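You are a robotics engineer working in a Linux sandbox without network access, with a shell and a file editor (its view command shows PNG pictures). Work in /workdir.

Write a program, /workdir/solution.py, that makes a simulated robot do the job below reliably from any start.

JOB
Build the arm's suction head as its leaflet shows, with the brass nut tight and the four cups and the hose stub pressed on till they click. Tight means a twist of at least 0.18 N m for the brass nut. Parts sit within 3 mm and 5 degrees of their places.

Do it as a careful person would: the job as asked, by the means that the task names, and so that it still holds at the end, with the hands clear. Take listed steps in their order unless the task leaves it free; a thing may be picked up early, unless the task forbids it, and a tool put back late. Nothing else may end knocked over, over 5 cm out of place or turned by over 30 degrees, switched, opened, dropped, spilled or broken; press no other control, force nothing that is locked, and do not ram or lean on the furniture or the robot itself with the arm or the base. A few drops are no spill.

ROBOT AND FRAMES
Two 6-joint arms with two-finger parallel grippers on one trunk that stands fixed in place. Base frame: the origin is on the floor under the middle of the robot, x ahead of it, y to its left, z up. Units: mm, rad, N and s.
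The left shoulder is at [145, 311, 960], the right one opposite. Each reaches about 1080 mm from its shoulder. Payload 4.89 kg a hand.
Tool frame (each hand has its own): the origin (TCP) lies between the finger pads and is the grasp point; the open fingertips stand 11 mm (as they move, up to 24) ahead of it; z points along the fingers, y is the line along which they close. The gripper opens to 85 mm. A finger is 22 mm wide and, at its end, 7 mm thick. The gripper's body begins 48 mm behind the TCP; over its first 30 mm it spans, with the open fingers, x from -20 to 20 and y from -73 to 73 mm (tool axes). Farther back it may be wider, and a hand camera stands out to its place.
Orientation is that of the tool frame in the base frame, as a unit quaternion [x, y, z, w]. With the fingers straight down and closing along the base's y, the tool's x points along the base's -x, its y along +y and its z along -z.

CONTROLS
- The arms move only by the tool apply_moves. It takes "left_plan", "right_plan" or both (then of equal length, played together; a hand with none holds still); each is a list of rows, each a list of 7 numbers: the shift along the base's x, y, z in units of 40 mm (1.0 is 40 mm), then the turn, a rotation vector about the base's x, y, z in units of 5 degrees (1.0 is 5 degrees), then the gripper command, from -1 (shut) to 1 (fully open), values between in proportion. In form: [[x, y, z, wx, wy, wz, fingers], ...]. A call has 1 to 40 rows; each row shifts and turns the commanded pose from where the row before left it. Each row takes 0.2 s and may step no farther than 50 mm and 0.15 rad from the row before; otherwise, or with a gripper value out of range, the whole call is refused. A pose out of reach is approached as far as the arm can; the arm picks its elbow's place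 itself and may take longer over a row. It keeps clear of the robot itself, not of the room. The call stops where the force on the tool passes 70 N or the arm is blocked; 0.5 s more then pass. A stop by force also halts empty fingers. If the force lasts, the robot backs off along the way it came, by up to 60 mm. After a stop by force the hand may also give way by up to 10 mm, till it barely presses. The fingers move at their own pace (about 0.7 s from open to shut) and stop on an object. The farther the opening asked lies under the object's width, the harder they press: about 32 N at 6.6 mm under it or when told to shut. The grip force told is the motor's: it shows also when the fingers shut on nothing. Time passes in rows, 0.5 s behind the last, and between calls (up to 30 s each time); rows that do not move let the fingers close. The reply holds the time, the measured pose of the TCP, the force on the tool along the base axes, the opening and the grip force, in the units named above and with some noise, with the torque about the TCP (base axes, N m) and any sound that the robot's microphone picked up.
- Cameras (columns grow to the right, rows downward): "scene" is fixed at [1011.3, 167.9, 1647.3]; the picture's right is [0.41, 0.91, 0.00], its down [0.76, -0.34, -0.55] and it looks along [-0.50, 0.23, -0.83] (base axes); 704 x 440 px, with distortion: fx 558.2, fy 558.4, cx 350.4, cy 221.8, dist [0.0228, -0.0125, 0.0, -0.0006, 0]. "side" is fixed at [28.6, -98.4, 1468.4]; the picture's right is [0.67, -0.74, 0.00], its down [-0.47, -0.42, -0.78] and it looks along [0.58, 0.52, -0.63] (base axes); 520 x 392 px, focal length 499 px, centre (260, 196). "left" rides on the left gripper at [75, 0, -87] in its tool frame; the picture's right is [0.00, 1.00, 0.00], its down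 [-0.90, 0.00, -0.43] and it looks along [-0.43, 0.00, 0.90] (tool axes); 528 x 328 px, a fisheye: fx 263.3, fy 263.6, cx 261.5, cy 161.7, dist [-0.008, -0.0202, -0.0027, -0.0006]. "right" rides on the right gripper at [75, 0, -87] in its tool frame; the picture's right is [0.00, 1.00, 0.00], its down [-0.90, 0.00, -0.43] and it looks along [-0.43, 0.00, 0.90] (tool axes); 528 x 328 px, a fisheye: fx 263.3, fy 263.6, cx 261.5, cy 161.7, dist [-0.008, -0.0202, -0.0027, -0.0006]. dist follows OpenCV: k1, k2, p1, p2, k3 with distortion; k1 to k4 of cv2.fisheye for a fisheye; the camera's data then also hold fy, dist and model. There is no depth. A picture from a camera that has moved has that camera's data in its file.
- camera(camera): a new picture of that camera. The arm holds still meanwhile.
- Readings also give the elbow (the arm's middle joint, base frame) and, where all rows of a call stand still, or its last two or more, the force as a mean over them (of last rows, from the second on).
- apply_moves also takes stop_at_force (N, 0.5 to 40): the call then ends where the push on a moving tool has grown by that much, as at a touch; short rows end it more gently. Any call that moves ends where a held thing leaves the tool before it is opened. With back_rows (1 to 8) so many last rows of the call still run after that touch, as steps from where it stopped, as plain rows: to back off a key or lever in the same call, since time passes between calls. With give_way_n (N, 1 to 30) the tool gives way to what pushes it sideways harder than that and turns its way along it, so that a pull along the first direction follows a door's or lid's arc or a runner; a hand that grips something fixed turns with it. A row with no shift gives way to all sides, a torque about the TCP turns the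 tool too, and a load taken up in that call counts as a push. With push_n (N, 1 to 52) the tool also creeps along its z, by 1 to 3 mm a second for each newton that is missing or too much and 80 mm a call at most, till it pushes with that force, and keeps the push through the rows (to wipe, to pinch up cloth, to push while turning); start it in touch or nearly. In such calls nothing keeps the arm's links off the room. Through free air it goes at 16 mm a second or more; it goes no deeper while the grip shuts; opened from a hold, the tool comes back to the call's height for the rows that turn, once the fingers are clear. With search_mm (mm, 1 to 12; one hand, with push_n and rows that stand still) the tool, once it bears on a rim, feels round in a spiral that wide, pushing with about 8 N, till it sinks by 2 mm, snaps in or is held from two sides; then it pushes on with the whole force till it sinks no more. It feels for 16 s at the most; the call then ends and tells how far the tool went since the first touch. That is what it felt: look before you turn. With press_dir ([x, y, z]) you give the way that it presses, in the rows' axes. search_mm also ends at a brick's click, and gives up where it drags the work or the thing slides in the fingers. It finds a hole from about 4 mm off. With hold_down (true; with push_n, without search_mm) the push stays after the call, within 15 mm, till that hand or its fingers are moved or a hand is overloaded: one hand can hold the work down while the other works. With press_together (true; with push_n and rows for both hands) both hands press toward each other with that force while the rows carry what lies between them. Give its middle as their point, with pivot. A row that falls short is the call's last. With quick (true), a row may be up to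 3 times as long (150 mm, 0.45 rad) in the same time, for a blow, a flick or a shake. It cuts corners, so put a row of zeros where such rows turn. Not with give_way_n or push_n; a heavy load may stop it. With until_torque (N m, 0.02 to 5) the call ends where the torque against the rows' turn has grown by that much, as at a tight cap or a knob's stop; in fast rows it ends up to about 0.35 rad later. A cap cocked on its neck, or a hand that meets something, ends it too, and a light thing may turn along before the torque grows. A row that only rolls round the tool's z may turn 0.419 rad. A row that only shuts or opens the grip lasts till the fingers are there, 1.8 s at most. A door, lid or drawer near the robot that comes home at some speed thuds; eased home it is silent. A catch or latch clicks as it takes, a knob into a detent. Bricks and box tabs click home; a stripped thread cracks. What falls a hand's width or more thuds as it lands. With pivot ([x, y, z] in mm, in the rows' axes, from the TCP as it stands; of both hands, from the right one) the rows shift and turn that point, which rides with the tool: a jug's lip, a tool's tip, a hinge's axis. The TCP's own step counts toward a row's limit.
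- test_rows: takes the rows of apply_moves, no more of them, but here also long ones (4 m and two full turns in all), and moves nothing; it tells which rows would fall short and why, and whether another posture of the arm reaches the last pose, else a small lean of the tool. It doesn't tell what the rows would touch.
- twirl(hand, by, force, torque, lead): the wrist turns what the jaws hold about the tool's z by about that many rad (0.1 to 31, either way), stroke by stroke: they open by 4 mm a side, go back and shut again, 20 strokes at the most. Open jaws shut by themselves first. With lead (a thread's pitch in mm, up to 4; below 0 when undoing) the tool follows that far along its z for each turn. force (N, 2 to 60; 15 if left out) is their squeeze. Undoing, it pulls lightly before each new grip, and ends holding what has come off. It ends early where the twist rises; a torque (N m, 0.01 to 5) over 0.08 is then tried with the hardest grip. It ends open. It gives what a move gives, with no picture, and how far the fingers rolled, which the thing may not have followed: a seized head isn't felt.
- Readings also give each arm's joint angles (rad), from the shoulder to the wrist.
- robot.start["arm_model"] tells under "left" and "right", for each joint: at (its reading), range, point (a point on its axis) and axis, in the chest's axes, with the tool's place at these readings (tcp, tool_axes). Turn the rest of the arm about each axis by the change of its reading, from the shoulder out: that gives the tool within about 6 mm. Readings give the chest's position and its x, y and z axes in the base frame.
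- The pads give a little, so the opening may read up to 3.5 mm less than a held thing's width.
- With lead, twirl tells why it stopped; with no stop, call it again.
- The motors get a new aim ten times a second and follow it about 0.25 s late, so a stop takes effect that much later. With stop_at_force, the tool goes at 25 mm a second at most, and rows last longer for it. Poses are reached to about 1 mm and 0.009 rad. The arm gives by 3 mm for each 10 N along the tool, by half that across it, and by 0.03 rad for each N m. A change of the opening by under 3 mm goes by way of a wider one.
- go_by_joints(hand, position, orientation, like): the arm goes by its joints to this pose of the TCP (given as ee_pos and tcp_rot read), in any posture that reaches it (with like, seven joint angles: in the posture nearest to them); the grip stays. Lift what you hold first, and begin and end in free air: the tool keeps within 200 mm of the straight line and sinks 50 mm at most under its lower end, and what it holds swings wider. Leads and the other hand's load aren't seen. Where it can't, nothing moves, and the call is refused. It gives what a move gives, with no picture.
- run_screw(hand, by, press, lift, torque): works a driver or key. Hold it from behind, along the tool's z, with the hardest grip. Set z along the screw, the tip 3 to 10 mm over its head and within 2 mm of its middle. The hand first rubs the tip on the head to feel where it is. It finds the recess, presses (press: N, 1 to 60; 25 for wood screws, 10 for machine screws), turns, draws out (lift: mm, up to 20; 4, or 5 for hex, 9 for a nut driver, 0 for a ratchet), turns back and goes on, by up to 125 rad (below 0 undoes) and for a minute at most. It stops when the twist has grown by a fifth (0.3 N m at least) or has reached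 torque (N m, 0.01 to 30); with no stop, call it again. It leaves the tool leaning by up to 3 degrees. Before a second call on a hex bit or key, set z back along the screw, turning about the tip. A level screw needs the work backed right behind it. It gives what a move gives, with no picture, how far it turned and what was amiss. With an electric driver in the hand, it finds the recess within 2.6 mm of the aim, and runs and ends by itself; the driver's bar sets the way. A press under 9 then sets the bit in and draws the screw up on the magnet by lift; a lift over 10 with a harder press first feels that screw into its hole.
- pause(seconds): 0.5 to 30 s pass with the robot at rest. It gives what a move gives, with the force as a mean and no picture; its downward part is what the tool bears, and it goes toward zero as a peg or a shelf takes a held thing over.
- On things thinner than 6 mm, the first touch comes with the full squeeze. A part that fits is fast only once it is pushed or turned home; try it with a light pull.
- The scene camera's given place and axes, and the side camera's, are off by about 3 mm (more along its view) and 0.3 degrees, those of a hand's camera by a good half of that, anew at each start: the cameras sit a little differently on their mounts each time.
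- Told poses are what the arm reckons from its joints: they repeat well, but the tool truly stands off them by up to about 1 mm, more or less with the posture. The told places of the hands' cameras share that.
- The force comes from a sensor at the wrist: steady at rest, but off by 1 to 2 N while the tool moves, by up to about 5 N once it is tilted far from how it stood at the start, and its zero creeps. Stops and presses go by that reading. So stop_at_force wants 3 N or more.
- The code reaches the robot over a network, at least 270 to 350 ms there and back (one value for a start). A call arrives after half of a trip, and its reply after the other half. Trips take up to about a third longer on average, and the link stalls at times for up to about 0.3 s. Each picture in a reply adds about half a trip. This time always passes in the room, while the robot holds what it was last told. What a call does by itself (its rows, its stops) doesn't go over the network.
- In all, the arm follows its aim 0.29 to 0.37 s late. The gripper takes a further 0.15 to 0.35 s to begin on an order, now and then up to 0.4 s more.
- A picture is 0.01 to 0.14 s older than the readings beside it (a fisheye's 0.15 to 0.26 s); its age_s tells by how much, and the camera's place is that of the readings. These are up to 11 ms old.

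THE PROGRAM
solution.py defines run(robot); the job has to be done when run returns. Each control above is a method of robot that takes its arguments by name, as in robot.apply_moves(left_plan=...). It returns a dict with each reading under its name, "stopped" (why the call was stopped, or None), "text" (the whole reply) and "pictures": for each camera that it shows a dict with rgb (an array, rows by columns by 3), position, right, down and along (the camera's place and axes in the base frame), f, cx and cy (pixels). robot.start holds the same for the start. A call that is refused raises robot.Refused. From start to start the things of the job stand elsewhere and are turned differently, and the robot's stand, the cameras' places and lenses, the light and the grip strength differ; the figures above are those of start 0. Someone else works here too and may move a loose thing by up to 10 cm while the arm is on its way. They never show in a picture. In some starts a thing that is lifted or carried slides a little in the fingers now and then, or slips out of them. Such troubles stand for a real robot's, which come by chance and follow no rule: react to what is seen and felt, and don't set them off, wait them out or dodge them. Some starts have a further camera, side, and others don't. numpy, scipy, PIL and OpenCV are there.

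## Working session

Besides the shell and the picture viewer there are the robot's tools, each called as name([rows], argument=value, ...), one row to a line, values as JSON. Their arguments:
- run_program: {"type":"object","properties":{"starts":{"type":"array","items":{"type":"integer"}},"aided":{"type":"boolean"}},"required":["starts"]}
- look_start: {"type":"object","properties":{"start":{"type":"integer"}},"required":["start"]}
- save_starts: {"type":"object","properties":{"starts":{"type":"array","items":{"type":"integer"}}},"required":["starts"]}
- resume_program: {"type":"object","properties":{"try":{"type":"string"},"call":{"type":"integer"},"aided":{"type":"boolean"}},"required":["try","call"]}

Start 0 reads:
t: 0.0
left_ee_pos: [354.3, 478.9, 1049.5]
left_tcp_rot: [0.001, 1.0, 0.001, 0.001]
left_contact_force: [0.0, 0.0, 0.0]
left_ft_torque: [0.0, 0.0, 0.0]
left_width: 85.2
left_finger_force: 0.0
left_joint angles: [-0.66, -0.552, 0.0, 2.201, 1.651, 1.571, -0.661]
left_elbow: [-111.7, 278.0, 1322.0]
right_ee_pos: [560.1, 20.3, 1032.3]
right_tcp_rot: [0.0, 1.0, 0.0, 0.0]
right_contact_force: [0.0, 0.0, 0.0]
right_ft_torque: [0.0, 0.0, 0.0]
right_width: 85.2
right_finger_force: 0.1
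right_joint angles: [0.52, 0.407, 0.0, 1.36, 1.766, 1.571, 0.518]
right_elbow: [201.9, -331.0, 1350.2]
chest position: [0.0, 0.0, 959.8]
chest axes: [[1.0, 0.0, 0.0], [0.0, 1.0, 0.0], [0.0, 0.0, 1.0]]
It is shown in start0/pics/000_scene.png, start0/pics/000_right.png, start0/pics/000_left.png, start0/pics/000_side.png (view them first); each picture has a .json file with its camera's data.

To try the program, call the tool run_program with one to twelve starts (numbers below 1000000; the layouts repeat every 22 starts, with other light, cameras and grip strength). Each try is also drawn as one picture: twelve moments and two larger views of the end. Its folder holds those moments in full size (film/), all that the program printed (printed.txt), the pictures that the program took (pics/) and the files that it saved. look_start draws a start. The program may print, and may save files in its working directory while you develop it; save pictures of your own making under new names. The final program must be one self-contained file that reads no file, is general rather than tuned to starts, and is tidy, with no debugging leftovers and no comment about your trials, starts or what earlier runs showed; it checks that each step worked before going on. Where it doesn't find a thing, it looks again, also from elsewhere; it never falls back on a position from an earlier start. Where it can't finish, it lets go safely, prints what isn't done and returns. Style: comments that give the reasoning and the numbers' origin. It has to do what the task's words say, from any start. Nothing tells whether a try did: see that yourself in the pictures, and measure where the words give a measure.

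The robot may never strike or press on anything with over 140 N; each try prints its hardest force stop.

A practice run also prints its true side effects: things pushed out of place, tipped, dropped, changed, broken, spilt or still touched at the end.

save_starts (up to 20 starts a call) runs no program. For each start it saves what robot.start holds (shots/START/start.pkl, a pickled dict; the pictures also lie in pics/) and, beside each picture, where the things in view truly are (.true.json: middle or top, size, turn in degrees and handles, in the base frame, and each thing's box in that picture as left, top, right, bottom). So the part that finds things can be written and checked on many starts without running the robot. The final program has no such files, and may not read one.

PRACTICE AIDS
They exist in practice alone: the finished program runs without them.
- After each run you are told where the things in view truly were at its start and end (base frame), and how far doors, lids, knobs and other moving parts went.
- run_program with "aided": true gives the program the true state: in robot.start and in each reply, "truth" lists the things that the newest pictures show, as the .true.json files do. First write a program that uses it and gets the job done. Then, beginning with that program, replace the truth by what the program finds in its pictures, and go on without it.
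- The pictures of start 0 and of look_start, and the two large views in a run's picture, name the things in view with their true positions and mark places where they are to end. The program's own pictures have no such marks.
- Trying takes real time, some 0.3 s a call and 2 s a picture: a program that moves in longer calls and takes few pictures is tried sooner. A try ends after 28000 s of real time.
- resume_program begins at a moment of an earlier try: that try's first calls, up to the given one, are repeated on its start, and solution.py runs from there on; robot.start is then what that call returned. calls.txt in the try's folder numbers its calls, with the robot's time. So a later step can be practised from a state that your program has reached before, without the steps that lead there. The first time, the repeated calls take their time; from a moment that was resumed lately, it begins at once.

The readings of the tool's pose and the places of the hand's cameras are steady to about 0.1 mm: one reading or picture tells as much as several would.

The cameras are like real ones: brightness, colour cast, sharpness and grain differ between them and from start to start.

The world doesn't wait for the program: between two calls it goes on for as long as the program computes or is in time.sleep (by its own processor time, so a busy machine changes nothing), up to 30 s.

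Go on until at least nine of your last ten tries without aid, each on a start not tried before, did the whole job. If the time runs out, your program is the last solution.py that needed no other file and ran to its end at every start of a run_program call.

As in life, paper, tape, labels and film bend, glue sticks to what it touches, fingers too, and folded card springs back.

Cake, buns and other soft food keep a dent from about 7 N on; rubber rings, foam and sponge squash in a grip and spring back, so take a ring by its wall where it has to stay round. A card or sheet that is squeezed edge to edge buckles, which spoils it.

```bash
cd /workdir; ls -laR . | head -60; cat start0/pics/*.json; nproc; free -g; python3 -c "import cv2, numpy, scipy; print(cv2.__version__, numpy.__version__, scipy.__version__)"
```

```text
.:
total 16
drwxr-xr-x  4 agent agent 4096 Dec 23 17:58 .
drwxr-xr-x 22 root  root  4096 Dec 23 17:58 ..
drwxr-xr-x  2 agent agent 4096 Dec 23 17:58 pics
drwxr-xr-x  3 agent agent 4096 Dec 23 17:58 start0

./pics:
total 8
drwxr-xr-x 2 agent agent 4096 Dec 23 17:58 .
drwxr-xr-x 4 agent agent 4096 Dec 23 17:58 ..

./start0:
total 12
drwxr-xr-x 3 agent agent 4096 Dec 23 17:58 .
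drwxr-xr-x 4 agent agent 4096 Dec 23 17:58 ..
drwxr-xr-x 2 agent agent 4096 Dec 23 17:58 pics

./start0/pics:
total 1364
drwxr-xr-x 2 agent agent   4096 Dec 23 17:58 .
drwxr-xr-x 3 agent agent   4096 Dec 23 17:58 ..
-rw-r--r-- 1 agent agent    272 Jan  1  1970 000_left.json
-rw-r--r-- 1 agent agent 276475 Jan  1  1970 000_left.png
-rw-r--r-- 1 agent agent    270 Jan  1  1970 000_right.json
-rw-r--r-- 1 agent agent 225834 Jan  1  1970 000_right.png
-rw-r--r-- 1 agent agent    271 Jan  1  1970 000_scene.json
-rw-r--r-- 1 agent agent 478470 Jan  1  1970 000_scene.png
-rw-r--r-- 1 agent agent    195 Jan  1  1970 000_side.json
-rw-r--r-- 1 agent agent 384905 Jan  1  1970 000_side.png
{"position": [280.2, 478.4, 1137.2], "right": [0.0014, 1.0, 0.0004], "down": [0.9014, -0.0015, 0.4329], "along": [0.4329, -0.0003, -0.9014], "f": 263.3, "cx": 261.5, "cy": 161.7, "fy": 263.6, "dist": [-0.008, -0.0202, -0.0027, -0.0006], "model": "fisheye", "age_s": 0.175}{"position": [484.5, 20.4, 1120.3], "right": [-0.0003, 1.0, -0.0007], "down": [0.902, 0.0006, 0.4318], "along": [0.4318, -0.0005, -0.902], "f": 263.3, "cx": 261.5, "cy": 161.7, "fy": 263.6, "dist": [-0.008, -0.0202, -0.0027, -0.0006], "model": "fisheye", "age_s": 0.183}{"position": [1011.3, 167.9, 1647.3], "right": [0.4089, 0.9126, 0.0], "down": [0.7602, -0.3406, -0.5533], "along": [-0.5049, 0.2262, -0.833], "f": 558.2, "cx": 350.4, "cy": 221.8, "fy": 558.4, "dist": [0.0228, -0.0125, 0.0, -0.0006, 0], "model": "radial", "age_s": 0.026}{"position": [28.6, -98.4, 1468.4], "right": [0.6697, -0.7427, 0.0], "down": [-0.4681, -0.4221, -0.7763], "along": [0.5766, 0.5199, -0.6303], "f": 499.2, "cx": 260.0, "cy": 196.0, "age_s": 0.017}2
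               total        used        free      shared  buff/cache   available
Mem:               3           0           3           0           0           3
Swap:              0           0           0
4.12.0 2.3.5 1.16.1
```

View /workdir/start0/pics/000_scene.png

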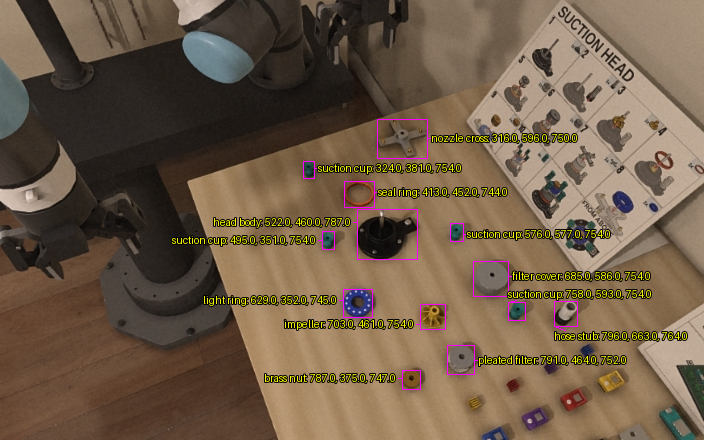

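View /workdir/start0/pics/000_right.png

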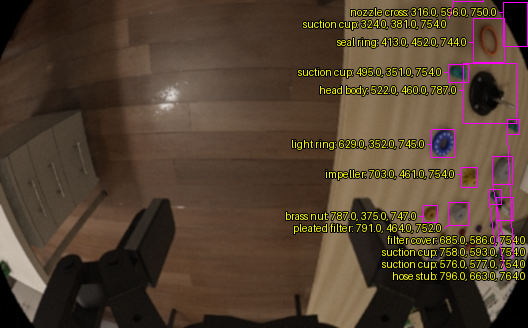

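View /workdir/start0/pics/000_left.png

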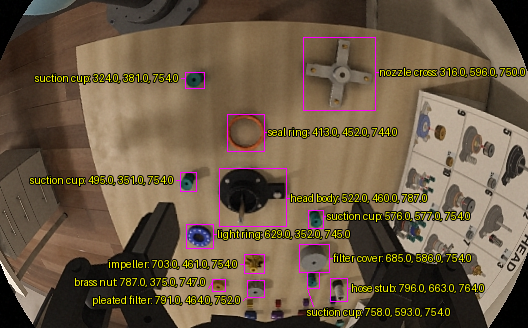

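View /workdir/start0/pics/000_side.png

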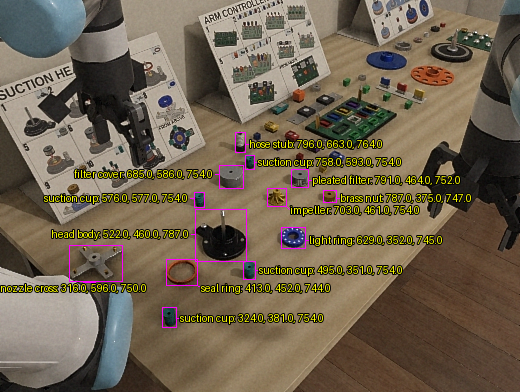

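save_starts(starts=[0,1,2,3,4,5,6,7,8,9,10,11,12,13,14,15,16,17,18,19])

```text
shots/0: start.pkl, pics/000_scene.true.json, pics/000_right.true.json, pics/000_left.true.json, pics/000_side.true.json
shots/1: start.pkl, pics/000_scene.true.json, pics/000_right.true.json, pics/000_left.true.json, pics/000_side.true.json
shots/2: start.pkl, pics/000_scene.true.json, pics/000_right.true.json, pics/000_left.true.json, pics/000_side.true.json
shots/3: start.pkl, pics/000_scene.true.json, pics/000_right.true.json, pics/000_left.true.json, pics/000_side.true.json
shots/4: start.pkl, pics/000_scene.true.json, pics/000_right.true.json, pics/000_left.true.json, pics/000_side.true.json
shots/5: start.pkl, pics/000_scene.true.json, pics/000_right.true.json, pics/000_left.true.json, pics/000_side.true.json
shots/6: start.pkl, pics/000_scene.true.json, pics/000_right.true.json, pics/000_left.true.json, pics/000_side.true.json
shots/7: start.pkl, pics/000_scene.true.json, pics/000_right.true.json, pics/000_left.true.json, pics/000_side.true.json
shots/8: start.pkl, pics/000_scene.true.json, pics/000_right.true.json, pics/000_left.true.json, pics/000_side.true.json
shots/9: start.pkl, pics/000_scene.true.json, pics/000_right.true.json, pics/000_left.true.json, pics/000_side.true.json
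shots/10: start.pkl, pics/000_scene.true.json, pics/000_right.true.json, pics/000_left.true.json, pics/000_side.true.json
shots/11: start.pkl, pics/000_scene.true.json, pics/000_right.true.json, pics/000_left.true.json, pics/000_side.true.json
shots/12: start.pkl, pics/000_scene.true.json, pics/000_right.true.json, pics/000_left.true.json, pics/000_side.true.json
shots/13: start.pkl, pics/000_scene.true.json, pics/000_right.true.json, pics/000_left.true.json, pics/000_side.true.json
shots/14: start.pkl, pics/000_scene.true.json, pics/000_right.true.json, pics/000_left.true.json, pics/000_side.true.json
shots/15: start.pkl, pics/000_scene.true.json, pics/000_right.true.json, pics/000_left.true.json, pics/000_side.true.json
shots/16: start.pkl, pics/000_scene.true.json, pics/000_right.true.json, pics/000_left.true.json, pics/000_side.true.json
shots/17: start.pkl, pics/000_scene.true.json, pics/000_right.true.json, pics/000_left.true.json, pics/000_side.true.json
shots/18: start.pkl, pics/000_scene.true.json, pics/000_right.true.json, pics/000_left.true.json, pics/000_side.true.json
shots/19: start.pkl, pics/000_scene.true.json, pics/000_right.true.json, pics/000_left.true.json, pics/000_side.true.json
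```

look_start(start=1)

```text
t: 0.0
left_ee_pos: [607.0, 159.1, 1029.4]
left_tcp_rot: [0.0, 1.0, 0.0, 0.0]
left_contact_force: [0.0, 0.0, 0.0]
left_ft_torque: [0.0, 0.0, 0.0]
left_width: 85.2
left_finger_force: 0.1
left_joint angles: [0.222, 0.267, 0.0, 1.559, 1.824, 1.571, 0.222]
left_elbow: [168.1, 388.9, 1370.0]
right_ee_pos: [629.3, -502.2, 1092.3]
right_tcp_rot: [0.0, 1.0, 0.0, -0.001]
right_contact_force: [0.0, 0.0, 0.0]
right_ft_torque: [0.0, 0.0, 0.0]
right_width: 85.2
right_finger_force: 0.1
right_joint angles: [-0.379, 0.166, 0.0, 1.518, 1.684, 1.571, -0.379]
right_elbow: [128.2, -439.1, 1379.0]
chest position: [0.0, -0.0, 960.0]
chest axes: [[1.0, 0.0, 0.0], [0.0, 1.0, 0.0], [0.0, 0.0, 1.0]]
pictures: runs/002_start1/pics/000_scene.png, runs/002_start1/pics/000_right.png, runs/002_start1/pics/000_left.png, runs/002_start1/pics/000_side.png
```

```bash
cd /workdir; python3 -c "
import json,pickle
print(open('shots/0/pics/000_scene.true.json').read())
s=pickle.load(open('shots/0/start.pkl','rb'))
for k,v in s.items():
    if k=='pictures':
        for c,p in v.items(): print(c,{a:(b if a!='rgb' else b.shape) for a,b in p.items()})
    else: print(k,v)
"; ls shots/0/pics
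```

```text
{"time_s": 0.0, "things": [{"name": "head body", "centre": [522.0, 460.0, 787.0], "size": [117.0, 90.0, 94.0], "yaw": 92.0, "tilt": 0, "foot_top_z": [740.0, 834.0], "box": [357, 209, 417, 259]}, {"name": "impeller", "centre": [703.0, 461.0, 754.0], "size": [42.0, 42.0, 28.0], "yaw": 33.0, "tilt": 0, "foot_top_z": [740.0, 768.0], "box": [420, 304, 445, 329]}, {"name": "pleated filter", "centre": [791.0, 464.0, 752.0], "size": [40.0, 40.0, 24.0], "yaw": -141.0, "tilt": 0, "foot_top_z": [740.0, 764.0], "box": [447, 345, 474, 374]}, {"name": "seal ring", "centre": [413.0, 452.0, 744.0], "size": [59.0, 59.0, 8.0], "yaw": 1.0, "tilt": 0, "foot_top_z": [740.0, 748.0], "box": [344, 181, 374, 207]}, {"name": "filter cover", "centre": [685.0, 586.0, 754.0], "size": [56.0, 56.0, 28.0], "yaw": 51.0, "tilt": 0, "foot_top_z": [740.0, 768.0], "box": [473, 261, 508, 296]}, {"name": "nozzle cross", "centre": [316.0, 596.0, 750.0], "size": [106.0, 106.0, 20.0], "yaw": -95.0, "tilt": 0, "foot_top_z": [740.0, 760.0], "box": [377, 119, 427, 158]}, {"name": "light ring", "centre": [629.0, 352.0, 745.0], "size": [50.0, 50.0, 11.0], "yaw": 165.0, "tilt": 0, "foot_top_z": [740.0, 751.0], "box": [343, 289, 372, 317]}, {"name": "brass nut", "centre": [787.0, 375.0, 747.0], "size": [29.0, 29.0, 14.0], "yaw": 80.0, "tilt": 0, "foot_top_z": [740.0, 754.0], "box": [402, 370, 420, 389]}, {"name": "suction cup", "centre": [495.0, 351.0, 754.0], "size": [21.0, 21.0, 29.0], "yaw": 9.0, "tilt": 0, "foot_top_z": [740.0, 769.0], "box": [322, 231, 334, 249]}, {"name": "suction cup", "centre": [324.0, 381.0, 754.0], "size": [21.0, 21.0, 29.0], "yaw": -80.0, "tilt": 0, "foot_top_z": [740.0, 769.0], "box": [303, 161, 314, 178]}, {"name": "suction cup", "centre": [758.0, 593.0, 754.0], "size": [21.0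, 21.0, 29.0], "yaw": -58.0, "tilt": 0, "foot_top_z": [740.0, 769.0], "box": [508, 302, 525, 320]}, {"name": "suction cup", "centre": [576.0, 577.0, 754.0], "size": [21.0, 21.0, 29.0], "yaw": -73.0, "tilt": 0, "foot_top_z": [740.0, 769.0], "box": [450, 223, 463, 241]}, {"name": "hose stub", "centre": [796.0, 663.0, 764.0], "size": [26.0, 26.0, 49.0], "yaw": -29.0, "tilt": 0, "foot_top_z": [740.0, 789.0], "box": [554, 301, 577, 326]}]}
stopped None
text t: 0.0
left_ee_pos: [354.3, 478.9, 1049.5]
left_tcp_rot: [0.001, 1.0, 0.001, 0.001]
left_contact_force: [0.0, 0.0, 0.0]
left_ft_torque: [0.0, 0.0, 0.0]
left_width: 85.2
left_finger_force: 0.0
left_joint angles: [-0.66, -0.552, 0.0, 2.201, 1.651, 1.571, -0.661]
left_elbow: [-111.7, 278.0, 1322.0]
right_ee_pos: [560.1, 20.3, 1032.3]
right_tcp_rot: [0.0, 1.0, 0.0, 0.0]
right_contact_force: [0.0, 0.0, 0.0]
right_ft_torque: [0.0, 0.0, 0.0]
right_width: 85.2
right_finger_force: 0.1
right_joint angles: [0.52, 0.407, 0.0, 1.36, 1.766, 1.571, 0.518]
right_elbow: [201.9, -331.0, 1350.2]
chest position: [0.0, 0.0, 959.8]
chest axes: [[1.0, 0.0, 0.0], [0.0, 1.0, 0.0], [0.0, 0.0, 1.0]]
t 0.0
left_ee_pos [354.3, 478.9, 1049.5]
left_tcp_rot [0.001, 1.0, 0.001, 0.001]
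left_contact_force [0.0, 0.0, 0.0]
left_ft_torque [0.0, 0.0, 0.0]
left_width 85.2
left_finger_force 0.0
left_joint angles [-0.66, -0.552, 0.0, 2.201, 1.651, 1.571, -0.661]
left_elbow [-111.7, 278.0, 1322.0]
right_ee_pos [560.1, 20.3, 1032.3]
right_tcp_rot [0.0, 1.0, 0.0, 0.0]
right_contact_force [0.0, 0.0, 0.0]
right_ft_torque [0.0, 0.0, 0.0]
right_width 85.2
right_finger_force 0.1
right_joint angles [0.52, 0.407, 0.0, 1.36, 1.766, 1.571, 0.518]
right_elbow [201.9, -331.0, 1350.2]
chest position [0.0, 0.0, 959.8]
chest axes [[1.0, 0.0, 0.0], [0.0, 1.0, 0.0], [0.0, 0.0, 1.0]]
scene {'position': array([1011.3,  167.9, 1647.3]), 'right': array([0.4089, 0.9126, 0.    ]), 'down': array([ 0.7602, -0.3406, -0.5533]), 'along': array([-0.5049,  0.2262, -0.833 ]), 'f': 558.2, 'cx': 350.4, 'cy': 221.8, 'fy': 558.4, 'dist': array([ 0.0228, -0.0125,  0.    , -0.0006,  0.    ]), 'model': 'radial', 'age_s': 0.026, 'rgb': (440, 704, 3)}
right {'position': array([ 484.5,   20.4, 1120.3]), 'right': array([-3.e-04,  1.e+00, -7.e-04]), 'down': array([9.020e-01, 6.000e-04, 4.318e-01]), 'along': array([ 4.318e-01, -5.000e-04, -9.020e-01]), 'f': 263.3, 'cx': 261.5, 'cy': 161.7, 'fy': 263.6, 'dist': array([-0.008 , -0.0202, -0.0027, -0.0006]), 'model': 'fisheye', 'age_s': 0.183, 'rgb': (328, 528, 3)}
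left {'position': array([ 280.2,  478.4, 1137.2]), 'right': array([1.4e-03, 1.0e+00, 4.0e-04]), 'down': array([ 0.9014, -0.0015,  0.4329]), 'along': array([ 4.329e-01, -3.000e-04, -9.014e-01]), 'f': 263.3, 'cx': 261.5, 'cy': 161.7, 'fy': 263.6, 'dist': array([-0.008 , -0.0202, -0.0027, -0.0006]), 'model': 'fisheye', 'age_s': 0.175, 'rgb': (328, 528, 3)}
side {'position': array([  28.6,  -98.4, 1468.4]), 'right': array([ 0.6697, -0.7427,  0.    ]), 'down': array([-0.4681, -0.4221, -0.7763]), 'along': array([ 0.5766,  0.5199, -0.6303]), 'f': 499.2, 'cx': 260.0, 'cy': 196.0, 'age_s': 0.017, 'rgb': (392, 520, 3)}
arm_model {'left': {'at': [-0.66026, -0.55135, 0.0, 2.20034, 1.65143, 1.57115, -0.66148], 'range': [[-2.96706, 2.96706], [-1.65806, 1.95477], [0.0, 0.0], [0.03491, 2.86234], [-1.15192, 4.76475], [-2.96706, 2.96706], [-3.05433, 3.05433]], 'point': [[60.0, 420.0, 0.0], [144.6, 311.0, 0.0], [144.6, 311.0, 0.0], [-111.6, 277.9, 362.0], [197.1, 517.6, 331.4], [275.0, 417.3, 331.4], [354.2, 478.8, 231.7]], 'axis': [[0.0, 0.0, -1.0], [-0.6133, 0.7899, 0.0], [0.0, 0.0, 0.0], [-0.6133, 0.7899, 0.0], [0.6133, -0.7899, 0.0], [0.7899, 0.6133, 0.0025], [-0.0018, -0.0019, 1.0]], 'slides': [False, False, False, False, False, False, False], 'tcp': [354.4, 479.1, 89.6], 'tool_axes': [[-1.0, 0.0013, -0.0018], [0.0013, 1.0, 0.0019], [0.0018, 0.0019, -1.0]]}, 'right': {'at': [0.51941, 0.40631, 0.0, 1.35979, 1.76697, 1.5708, 0.51889], 'range': [[-2.96706, 2.96706], [-1.65806, 1.95477], [0.0, 0.0], [0.03491, 2.86234], [-1.15192, 4.76475], [-2.96706, 2.96706], [-3.05433, 3.05433]], 'point': [[60.0, -420.0, 0.0], [-8.5, -300.2, 0.0], [-8.5, -300.2, 0.0], [202.4, -330.6, 390.4], [536.2, -139.7, 314.3], [473.2, -29.4, 314.3], [560.0, 20.2, 214.4]], 'axis': [[0.0, 0.0, 1.0], [-0.4963, 0.8681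, 0.0], [0.0, 0.0, 0.0], [-0.4963, 0.8681, 0.0], [0.4963, -0.8681, 0.0], [-0.8681, -0.4963, -0.0008], [0.0007, 0.0004, -1.0]], 'slides': [False, False, False, False, False, False, False], 'tcp': [560.1, 20.3, 72.3], 'tool_axes': [[-1.0, -0.0005, -0.0007], [-0.0005, 1.0, 0.0004], [0.0007, 0.0004, -1.0]]}}
000_left.json
000_left.png
000_left.true.json
000_right.json
000_right.png
000_right.true.json
000_scene.json
000_scene.png
000_scene.true.json
000_side.json
000_side.png
000_side.true.json
```

save_starts(starts=[20,21,22,23,24,25,26,27,28,29,30,31,32,33,34,35,36,37,38,39])

```text
shots/20: start.pkl, pics/000_scene.true.json, pics/000_right.true.json, pics/000_left.true.json, pics/000_side.true.json
shots/21: start.pkl, pics/000_scene.true.json, pics/000_right.true.json, pics/000_left.true.json, pics/000_side.true.json
shots/22: start.pkl, pics/000_scene.true.json, pics/000_right.true.json, pics/000_left.true.json, pics/000_side.true.json
shots/23: start.pkl, pics/000_scene.true.json, pics/000_right.true.json, pics/000_left.true.json, pics/000_side.true.json
shots/24: start.pkl, pics/000_scene.true.json, pics/000_right.true.json, pics/000_left.true.json, pics/000_side.true.json
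shots/25: start.pkl, pics/000_scene.true.json, pics/000_right.true.json, pics/000_left.true.json, pics/000_side.true.json
shots/26: start.pkl, pics/000_scene.true.json, pics/000_right.true.json, pics/000_left.true.json, pics/000_side.true.json
shots/27: start.pkl, pics/000_scene.true.json, pics/000_right.true.json, pics/000_left.true.json, pics/000_side.true.json
shots/28: start.pkl, pics/000_scene.true.json, pics/000_right.true.json, pics/000_left.true.json, pics/000_side.true.json
shots/29: start.pkl, pics/000_scene.true.json, pics/000_right.true.json, pics/000_left.true.json, pics/000_side.true.json
shots/30: start.pkl, pics/000_scene.true.json, pics/000_right.true.json, pics/000_left.true.json, pics/000_side.true.json
shots/31: start.pkl, pics/000_scene.true.json, pics/000_right.true.json, pics/000_left.true.json, pics/000_side.true.json
shots/32: start.pkl, pics/000_scene.true.json, pics/000_right.true.json, pics/000_left.true.json, pics/000_side.true.json
shots/33: start.pkl, pics/000_scene.true.json, pics/000_right.true.json, pics/000_left.true.json, pics/000_side.true.json
shots/34: start.pkl, pics/000_scene.true.json, pics/000_right.true.json, pics/000_left.true.json, pics/000_side.true.json
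shots/35: start.pkl, pics/000_scene.true.json, pics/000_right.true.json, pics/000_left.true.json, pics/000_side.true.json
shots/36: start.pkl, pics/000_scene.true.json, pics/000_right.true.json, pics/000_left.true.json, pics/000_side.true.json
shots/37: start.pkl, pics/000_scene.true.json, pics/000_right.true.json, pics/000_left.true.json, pics/000_side.true.json
shots/38: start.pkl, pics/000_scene.true.json, pics/000_right.true.json, pics/000_left.true.json, pics/000_side.true.json
shots/39: start.pkl, pics/000_scene.true.json, pics/000_right.true.json, pics/000_left.true.json, pics/000_side.true.json
```

View /workdir/runs/002_start1/pics/000_scene.png

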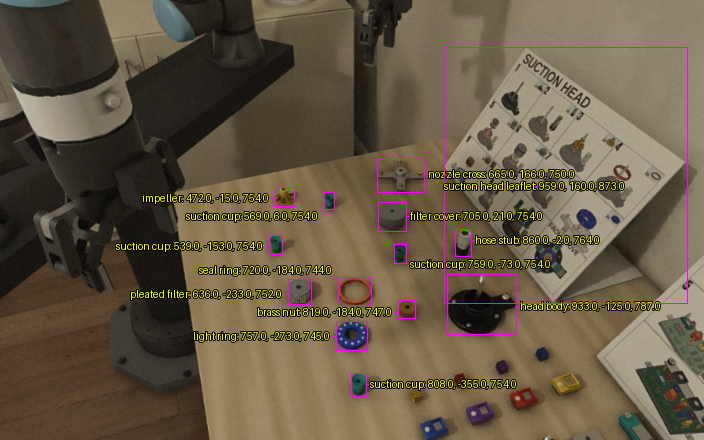

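```bash
cd /workdir; mkdir -p dev; cat > dev/ov.py <<'E'
import json,pickle,numpy as np,cv2
ims=[]
for s in range(40):
    st=pickle.load(open(f'shots/{s}/start.pkl','rb'))
    T={}
    for c in ['scene','left','right','side']:
        try: t=json.load(open(f'shots/{s}/pics/000_{c}.true.json'))
        except: continue
        for o in t['things']:
            T[(o['name'],tuple(o['centre']))]=o
    sc=json.load(open(f'shots/{s}/pics/000_scene.true.json'))['things']
    print(s,'side' in st,st['scene']['position'],st['left_ee_pos'],st['right_ee_pos'],len(T),len(sc))
    if s<24:
        print('   ',[(o['name'][:9],int(o['centre'][0]),int(o['centre'][1]),)+((int(o['yaw']),o['foot_top_z'][0]) if o['name'] in('head body','suction head leaflet') else ()) for o in T.values()])
    im=st['scene']['rgb'][:,:,::-1].copy(); cv2.putText(im,str(s),(5,25),0,0.9,(0,255,255),2)
    ims.append(im)
for k in range(0,24,6):
    cv2.imwrite(f'dev/ov{k}.png',np.vstack([np.hstack(ims[k+i:k+i+2]) for i in (0,2,4)]))
E
python3 dev/ov.py
```

```text
Traceback (most recent call last):
  File "/workdir/dev/ov.py", line 12, in <module>
    print(s,'side' in st,st['scene']['position'],st['left_ee_pos'],st['right_ee_pos'],len(T),len(sc))
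                         ~~^^^^^^^^^
KeyError: 'scene'
```

```bash
cd /workdir; sed -i "s/st\['scene'\]/st['pictures']['scene']/g; s/'side' in st,/'side' in st['pictures'],/" dev/ov.py; python3 dev/ov.py
```

```text
0 True [1011.3  167.9 1647.3] [354.3, 478.9, 1049.5] [560.1, 20.3, 1032.3] 13 13
    [('head body', 522, 460, 92, 740.0), ('impeller', 703, 461), ('pleated f', 791, 464), ('seal ring', 413, 452), ('filter co', 685, 586), ('nozzle cr', 316, 596), ('light rin', 629, 352), ('brass nut', 787, 375), ('suction c', 495, 351), ('suction c', 324, 381), ('suction c', 758, 593), ('suction c', 576, 577), ('hose stub', 796, 663)]
1 True [ 986.8 -747.4 1468.9] [607.0, 159.1, 1029.4] [629.3, -502.2, 1092.3] 14 14
    [('head body', 933, -125, 46, 740.0), ('impeller', 472, -15), ('pleated f', 636, -233), ('seal ring', 720, -184), ('filter co', 705, 21), ('nozzle cr', 665, 166), ('light rin', 757, -273), ('brass nut', 819, -184), ('suction c', 569, 6), ('suction c', 808, -355), ('suction c', 759, -73), ('suction c', 539, -153), ('hose stub', 860, -2), ('suction h', 959, 160, -45, 740.0)]
2 True [ 907.5 -727.8 1442.8] [657.8, 219.7, 1076.2] [621.3, -363.4, 1103.5] 16 16
    [('head body', 793, -41, 53, 740.0), ('impeller', 700, 63), ('pleated f', 929, -77), ('seal ring', 441, -69), ('filter co', 709, 169), ('nozzle cr', 555, 149), ('light rin', 625, -209), ('brass nut', 673, -65), ('suction c', 741, -197), ('suction c', 621, -26), ('suction c', 618, 213), ('suction c', 874, -210), ('hose stub', 765, 141), ('suction h', 928, 196, -46, 740.0), ('yellow he', 856, -293), ('blue driv', 897, -334)]
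3 True [ 857.9 -479.4 1598.5] [529.2, 185.0, 1103.2] [625.6, -336.7, 1022.1] 16 16
    [('head body', 791, -62, 22, 740.0), ('impeller', 734, 48), ('pleated f', 800, 147), ('seal ring', 568, 85), ('filter co', 520, -15), ('nozzle cr', 676, 222), ('light rin', 994, -4), ('brass nut', 770, -222), ('suction c', 663, 20), ('suction c', 626, 130), ('suction c', 647, -188), ('suction c', 943, -87), ('hose stub', 884, -134), ('yellow he', 891, -258), ('blue driv', 932, -299), ('red heat ', 942, -207)]
4 True [ 836.7 -657.1 1524.4] [551.6, 101.9, 1061.3] [507.1, -345.9, 1101.4] 14 14
    [('head body', 705, -122, -28, 740.0), ('impeller', 537, -139), ('pleated f', 869, -191), ('seal ring', 478, -23), ('filter co', 681, 34), ('nozzle cr', 541, 116), ('light rin', 798, 17), ('brass nut', 708, -320), ('suction c', 765, -268), ('suction c', 957, -132), ('suction c', 586, -24), ('suction c', 640, 147), ('hose stub', 668, -271), ('suction h', 889, 160, -45, 740.0)]
5 True [1077.  -510.6 1477.4] [691.0, 275.4, 1032.3] [561.6, -239.0, 1047.8] 15 15
    [('head body', 848, 12, -86, 740.0), ('impeller', 775, 168), ('pleated f', 900, 121), ('seal ring', 528, 167), ('filter co', 713, -56), ('nozzle cr', 671, 295), ('light rin', 611, -27), ('brass nut', 892, -97), ('suction c', 793, -97), ('suction c', 629, 59), ('suction c', 624, 166), ('suction c', 808, 232), ('hose stub', 967, -17), ('suction h', 959, 302, -45, 740.0), ('yellow he', 891, -187)]
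6 True [ -77.1   61.2 1374. ] [527.7, 189.4, 1064.6] [634.2, -431.2, 1050.2] 14 14
    [('head body', 825, -64, -45, 740.0), ('impeller', 876, -253), ('pleated f', 971, -39), ('seal ring', 527, -101), ('filter co', 708, -24), ('nozzle cr', 763, 133), ('light rin', 786, -178), ('brass nut', 607, -154), ('suction c', 949, -110), ('suction c', 628, 14), ('suction c', 889, 35), ('suction c', 852, 79), ('hose stub', 907, -179), ('yellow he', 926, -293)]
7 True [ 122.8  105.  1590.1] [407.8, 529.1, 1103.9] [470.8, 53.9, 1071.8] 14 14
    [('head body', 661, 449, -138, 740.0), ('impeller', 633, 176), ('pleated f', 867, 431), ('seal ring', 656, 255), ('filter co', 420, 219), ('nozzle cr', 475, 521), ('light rin', 827, 351), ('brass nut', 546, 360), ('suction c', 803, 460), ('suction c', 405, 412), ('suction c', 585, 296), ('suction c', 642, 317), ('hose stub', 723, 283), ('suction h', 614, 699, 0, 740.0)]
8 True [  91.5 -179.7 1616.5] [659.5, 164.1, 1040.9] [513.5, -424.6, 1094.5] 14 14
    [('head body', 631, -285, -87, 740.0), ('impeller', 731, -418), ('pleated f', 657, -39), ('seal ring', 450, -63), ('filter co', 550, -5), ('nozzle cr', 637, 85), ('light rin', 854, -110), ('brass nut', 786, -134), ('suction c', 721, -85), ('suction c', 593, -119), ('suction c', 644, -125), ('suction c', 469, -250), ('hose stub', 955, -198), ('suction h', 840, 136, -48, 740.0)]
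9 True [ 975.8 -705.8 1425.1] [540.5, 148.2, 1043.9] [552.7, -381.5, 1078.9] 14 14
    [('head body', 791, -78, 153, 740.0), ('impeller', 763, -223), ('pleated f', 606, -72), ('seal ring', 470, 50), ('filter co', 723, 56), ('nozzle cr', 618, 235), ('light rin', 699, -280), ('brass nut', 828, 57), ('suction c', 647, -175), ('suction c', 565, -27), ('suction c', 508, -87), ('suction c', 618, 44), ('hose stub', 951, -53), ('suction h', 924, 195, -45, 740.0)]
10 True [1120.9  220.  1635.6] [395.6, 511.9, 1107.8] [384.4, 49.7, 1095.1] 13 13
    [('head body', 606, 471, 87, 740.0), ('impeller', 479, 602), ('pleated f', 831, 601), ('seal ring', 370, 399), ('filter co', 744, 367), ('nozzle cr', 474, 460), ('light rin', 750, 597), ('brass nut', 858, 665), ('suction c', 546, 361), ('suction c', 774, 478), ('suction c', 421, 330), ('suction c', 579, 616), ('hose stub', 818, 387)]
11 True [  97.8  163.9 1553.6] [659.4, 257.0, 1027.6] [714.1, -359.4, 1031.9] 16 16
    [('head body', 713, -310, -112, 740.0), ('impeller', 818, -187), ('pleated f', 931, -44), ('seal ring', 459, 51), ('filter co', 771, -23), ('nozzle cr', 635, 129), ('light rin', 765, 138), ('brass nut', 617, -195), ('suction c', 557, 45), ('suction c', 869, -130), ('suction c', 687, 14), ('suction c', 929, -118), ('hose stub', 838, 77), ('yellow he', 856, -293), ('blue driv', 897, -334), ('red heat ', 906, -242)]
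12 True [1541.8  -38.  1646.4] [435.6, 631.2, 1092.7] [470.4, 58.7, 1107.7] 14 14
    [('head body', 677, 556, -96, 740.0), ('impeller', 482, 446), ('pleated f', 478, 574), ('seal ring', 368, 427), ('filter co', 568, 407), ('nozzle cr', 374, 614), ('light rin', 793, 602), ('brass nut', 718, 395), ('suction c', 770, 358), ('suction c', 616, 288), ('suction c', 631, 431), ('suction c', 542, 616), ('hose stub', 782, 520), ('suction h', 712, 779, 1, 740.0)]
13 True [ 932.9 -592.  1585.1] [649.5, 234.1, 1046.4] [562.0, -227.6, 1056.9] 14 14
    [('head body', 751, -62, -30, 740.0), ('impeller', 683, 35), ('pleated f', 632, -117), ('seal ring', 573, 178), ('filter co', 793, 155), ('nozzle cr', 683, 243), ('light rin', 881, 40), ('brass nut', 787, -177), ('suction c', 846, -23), ('suction c', 666, -201), ('suction c', 946, 69), ('suction c', 938, -105), ('hose stub', 747, -263), ('suction h', 971, 236, -45, 740.0)]
14 True [ 782.6 -656.8 1574.1] [596.3, 179.5, 1051.7] [564.2, -267.2, 1023.7] 14 14
    [('head body', 788, -45, 21, 740.0), ('impeller', 591, -56), ('pleated f', 708, -136), ('seal ring', 849, 88), ('filter co', 724, 79), ('nozzle cr', 657, 201), ('light rin', 878, -139), ('brass nut', 949, -7), ('suction c', 800, 154), ('suction c', 654, -192), ('suction c', 899, -74), ('suction c', 661, -76), ('hose stub', 1015, -36), ('yellow he', 891, -258)]
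15 True [ 984.1 -506.4 1555.7] [567.1, 258.4, 1062.7] [676.1, -367.3, 1076.3] 14 14
    [('head body', 865, -38, -44, 740.0), ('impeller', 1019, -63), ('pleated f', 854, -248), ('seal ring', 584, 122), ('filter co', 637, -3), ('nozzle cr', 783, 172), ('light rin', 992, 41), ('brass nut', 763, 12), ('suction c', 861, 73), ('suction c', 722, -107), ('suction c', 622, 231), ('suction c', 812, 48), ('hose stub', 847, -137), ('yellow he', 962, -258)]
16 True [ -54.3  -97.3 1454.9] [670.5, 252.7, 1020.4] [661.4, -300.3, 1068.2] 16 16
    [('head body', 771, -59, -44, 740.0), ('impeller', 523, -53), ('pleated f', 836, 0), ('seal ring', 600, 233), ('filter co', 599, -156), ('nozzle cr', 660, 43), ('light rin', 713, -223), ('brass nut', 824, 108), ('suction c', 896, -59), ('suction c', 770, -174), ('suction c', 487, 21), ('suction c', 902, -174), ('hose stub', 970, -63), ('suction h', 924, 197, -45, 740.0), ('yellow he', 856, -293), ('blue driv', 897, -334)]
17 True [1068.1 -618.8 1454.7] [642.7, 152.0, 1040.1] [520.8, -307.6, 1113.2] 14 14
    [('head body', 791, -64, -41, 740.0), ('impeller', 451, 31), ('pleated f', 867, -144), ('seal ring', 619, 23), ('filter co', 936, -39), ('nozzle cr', 590, 174), ('light rin', 674, -156), ('brass nut', 953, -152), ('suction c', 737, -191), ('suction c', 851, -287), ('suction c', 739, 62), ('suction c', 601, -91), ('hose stub', 757, -291), ('suction h', 924, 201, -43, 740.0)]
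18 True [ 668.9 -749.3 1441.4] [528.5, 187.5, 1024.8] [533.4, -171.6, 1047.6] 13 13
    [('head body', 735, -51, -56, 740.0), ('impeller', 596, -75), ('pleated f', 877, -45), ('seal ring', 528, 114), ('filter co', 782, 142), ('nozzle cr', 715, 307), ('light rin', 881, 72), ('brass nut', 919, -124), ('suction c', 878, 179), ('suction c', 754, -197), ('suction c', 707, 194), ('suction c', 829, -98), ('hose stub', 954, 52)]
19 True [ 981.3 -564.8 1474.6] [534.3, 169.7, 1071.6] [519.7, -209.7, 1045.7] 13 13
    [('head body', 760, -79, -42, 740.0), ('impeller', 564, 213), ('pleated f', 652, -233), ('seal ring', 593, 41), ('filter co', 554, -137), ('nozzle cr', 687, 160), ('light rin', 893, -170), ('brass nut', 849, 45), ('suction c', 786, 39), ('suction c', 661, -97), ('suction c', 698, -164), ('suction c', 643, -25), ('hose stub', 827, 107)]
20 True [  16.6   13.1 1679.4] [640.8, 120.1, 1014.6] [506.3, -384.8, 1053.1] 15 15
    [('head body', 444, -177, -166, 740.0), ('impeller', 413, 51), ('pleated f', 734, -187), ('seal ring', 618, -42), ('filter co', 704, 90), ('nozzle cr', 562, 212), ('light rin', 684, -127), ('brass nut', 785, 47), ('suction c', 508, 11), ('suction c', 855, -190), ('suction c', 630, -262), ('suction c', 775, -291), ('hose stub', 848, -138), ('suction h', 930, 123, -47, 740.0), ('yellow he', 820, -328)]
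21 True [1093.8 -192.  1406.1] [426.9, 531.5, 1017.5] [560.4, 16.1, 1053.7] 14 14
    [('head body', 748, 463, 94, 740.0), ('impeller', 536, 302), ('pleated f', 812, 279), ('seal ring', 460, 406), ('filter co', 390, 301), ('nozzle cr', 472, 547), ('light rin', 622, 306), ('brass nut', 601, 216), ('suction c', 375, 534), ('suction c', 686, 319), ('suction c', 616, 399), ('suction c', 668, 532), ('hose stub', 591, 483), ('suction h', 667, 716, 0, 740.0)]
22 True [1038.3  -90.4 1441.3] [431.5, 629.6, 1090.2] [382.5, 66.5, 1116.0] 14 14
    [('head body', 522, 460, 92, 740.0), ('impeller', 703, 461), ('pleated f', 791, 464), ('seal ring', 413, 452), ('filter co', 685, 586), ('nozzle cr', 316, 596), ('light rin', 629, 352), ('brass nut', 787, 375), ('suction c', 495, 351), ('suction c', 324, 381), ('suction c', 758, 593), ('suction c', 576, 577), ('hose stub', 796, 663), ('suction h', 541, 841, 0, 740.0)]
23 True [ 910.4 -585.7 1644.6] [555.0, 79.6, 1068.8] [612.8, -388.4, 1094.5] 14 14
    [('head body', 933, -125, 46, 740.0), ('impeller', 472, -15), ('pleated f', 636, -233), ('seal ring', 720, -184), ('filter co', 705, 21), ('nozzle cr', 665, 166), ('light rin', 757, -273), ('brass nut', 819, -184), ('suction c', 569, 6), ('suction c', 808, -355), ('suction c', 759, -73), ('suction c', 539, -153), ('hose stub', 860, -2), ('yellow he', 891, -328)]
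24 True [1036.  -654.5 1477.9] [698.7, 308.9, 1046.2] [522.3, -202.8, 1093.0] 14 14
25 True [1014.3 -503.7 1491. ] [538.6, 282.1, 1115.6] [639.8, -327.2, 1107.0] 14 14
26 True [ 817.4 -557.8 1608.9] [552.1, 96.0, 1022.4] [508.6, -317.0, 1038.9] 15 15
27 True [ 664.  -566.4 1570. ] [604.1, 309.7, 1077.7] [530.4, -181.5, 1052.0] 14 14
28 True [ 710.1 -812.  1436.1] [608.3, 202.8, 1050.8] [531.0, -333.9, 1057.0] 14 14
29 True [  88.   106.1 1561.3] [412.5, 524.7, 1101.7] [468.7, 71.5, 1071.1] 14 14
30 True [ 779.2 -830.6 1506.1] [558.5, 41.4, 1072.0] [508.1, -351.6, 1103.8] 14 14
31 True [  91.8  117.2 1658.4] [534.2, 171.5, 1052.6] [583.9, -296.0, 1077.0] 15 15
32 True [1288.8  267.4 1469.3] [371.7, 503.5, 1066.1] [468.9, 71.1, 1108.7] 14 14
33 True [ 917.8 -598.2 1574.6] [546.9, 121.3, 1097.2] [581.0, -382.2, 1042.8] 15 15
34 True [1300.1   30.  1384.7] [401.9, 514.6, 1011.3] [554.4, 82.6, 1038.1] 14 14
35 True [ 821.1 -513.2 1655.3] [514.1, 224.7, 1106.2] [509.0, -233.8, 1110.1] 13 13
36 True [ 926.5 -746.1 1418.6] [531.5, 177.7, 1110.3] [665.9, -289.4, 1091.2] 16 16
37 True [ 790.3 -744.2 1350.1] [623.1, 238.4, 1020.1] [518.2, -214.2, 1050.7] 14 14
38 True [ 665.6 -702.  1519. ] [540.1, 148.5, 1032.6] [542.0, -248.9, 1089.8] 14 14
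39 True [1082.5 -680.4 1368. ] [534.1, 171.1, 1098.9] [487.1, -277.7, 1070.0] 13 13
```

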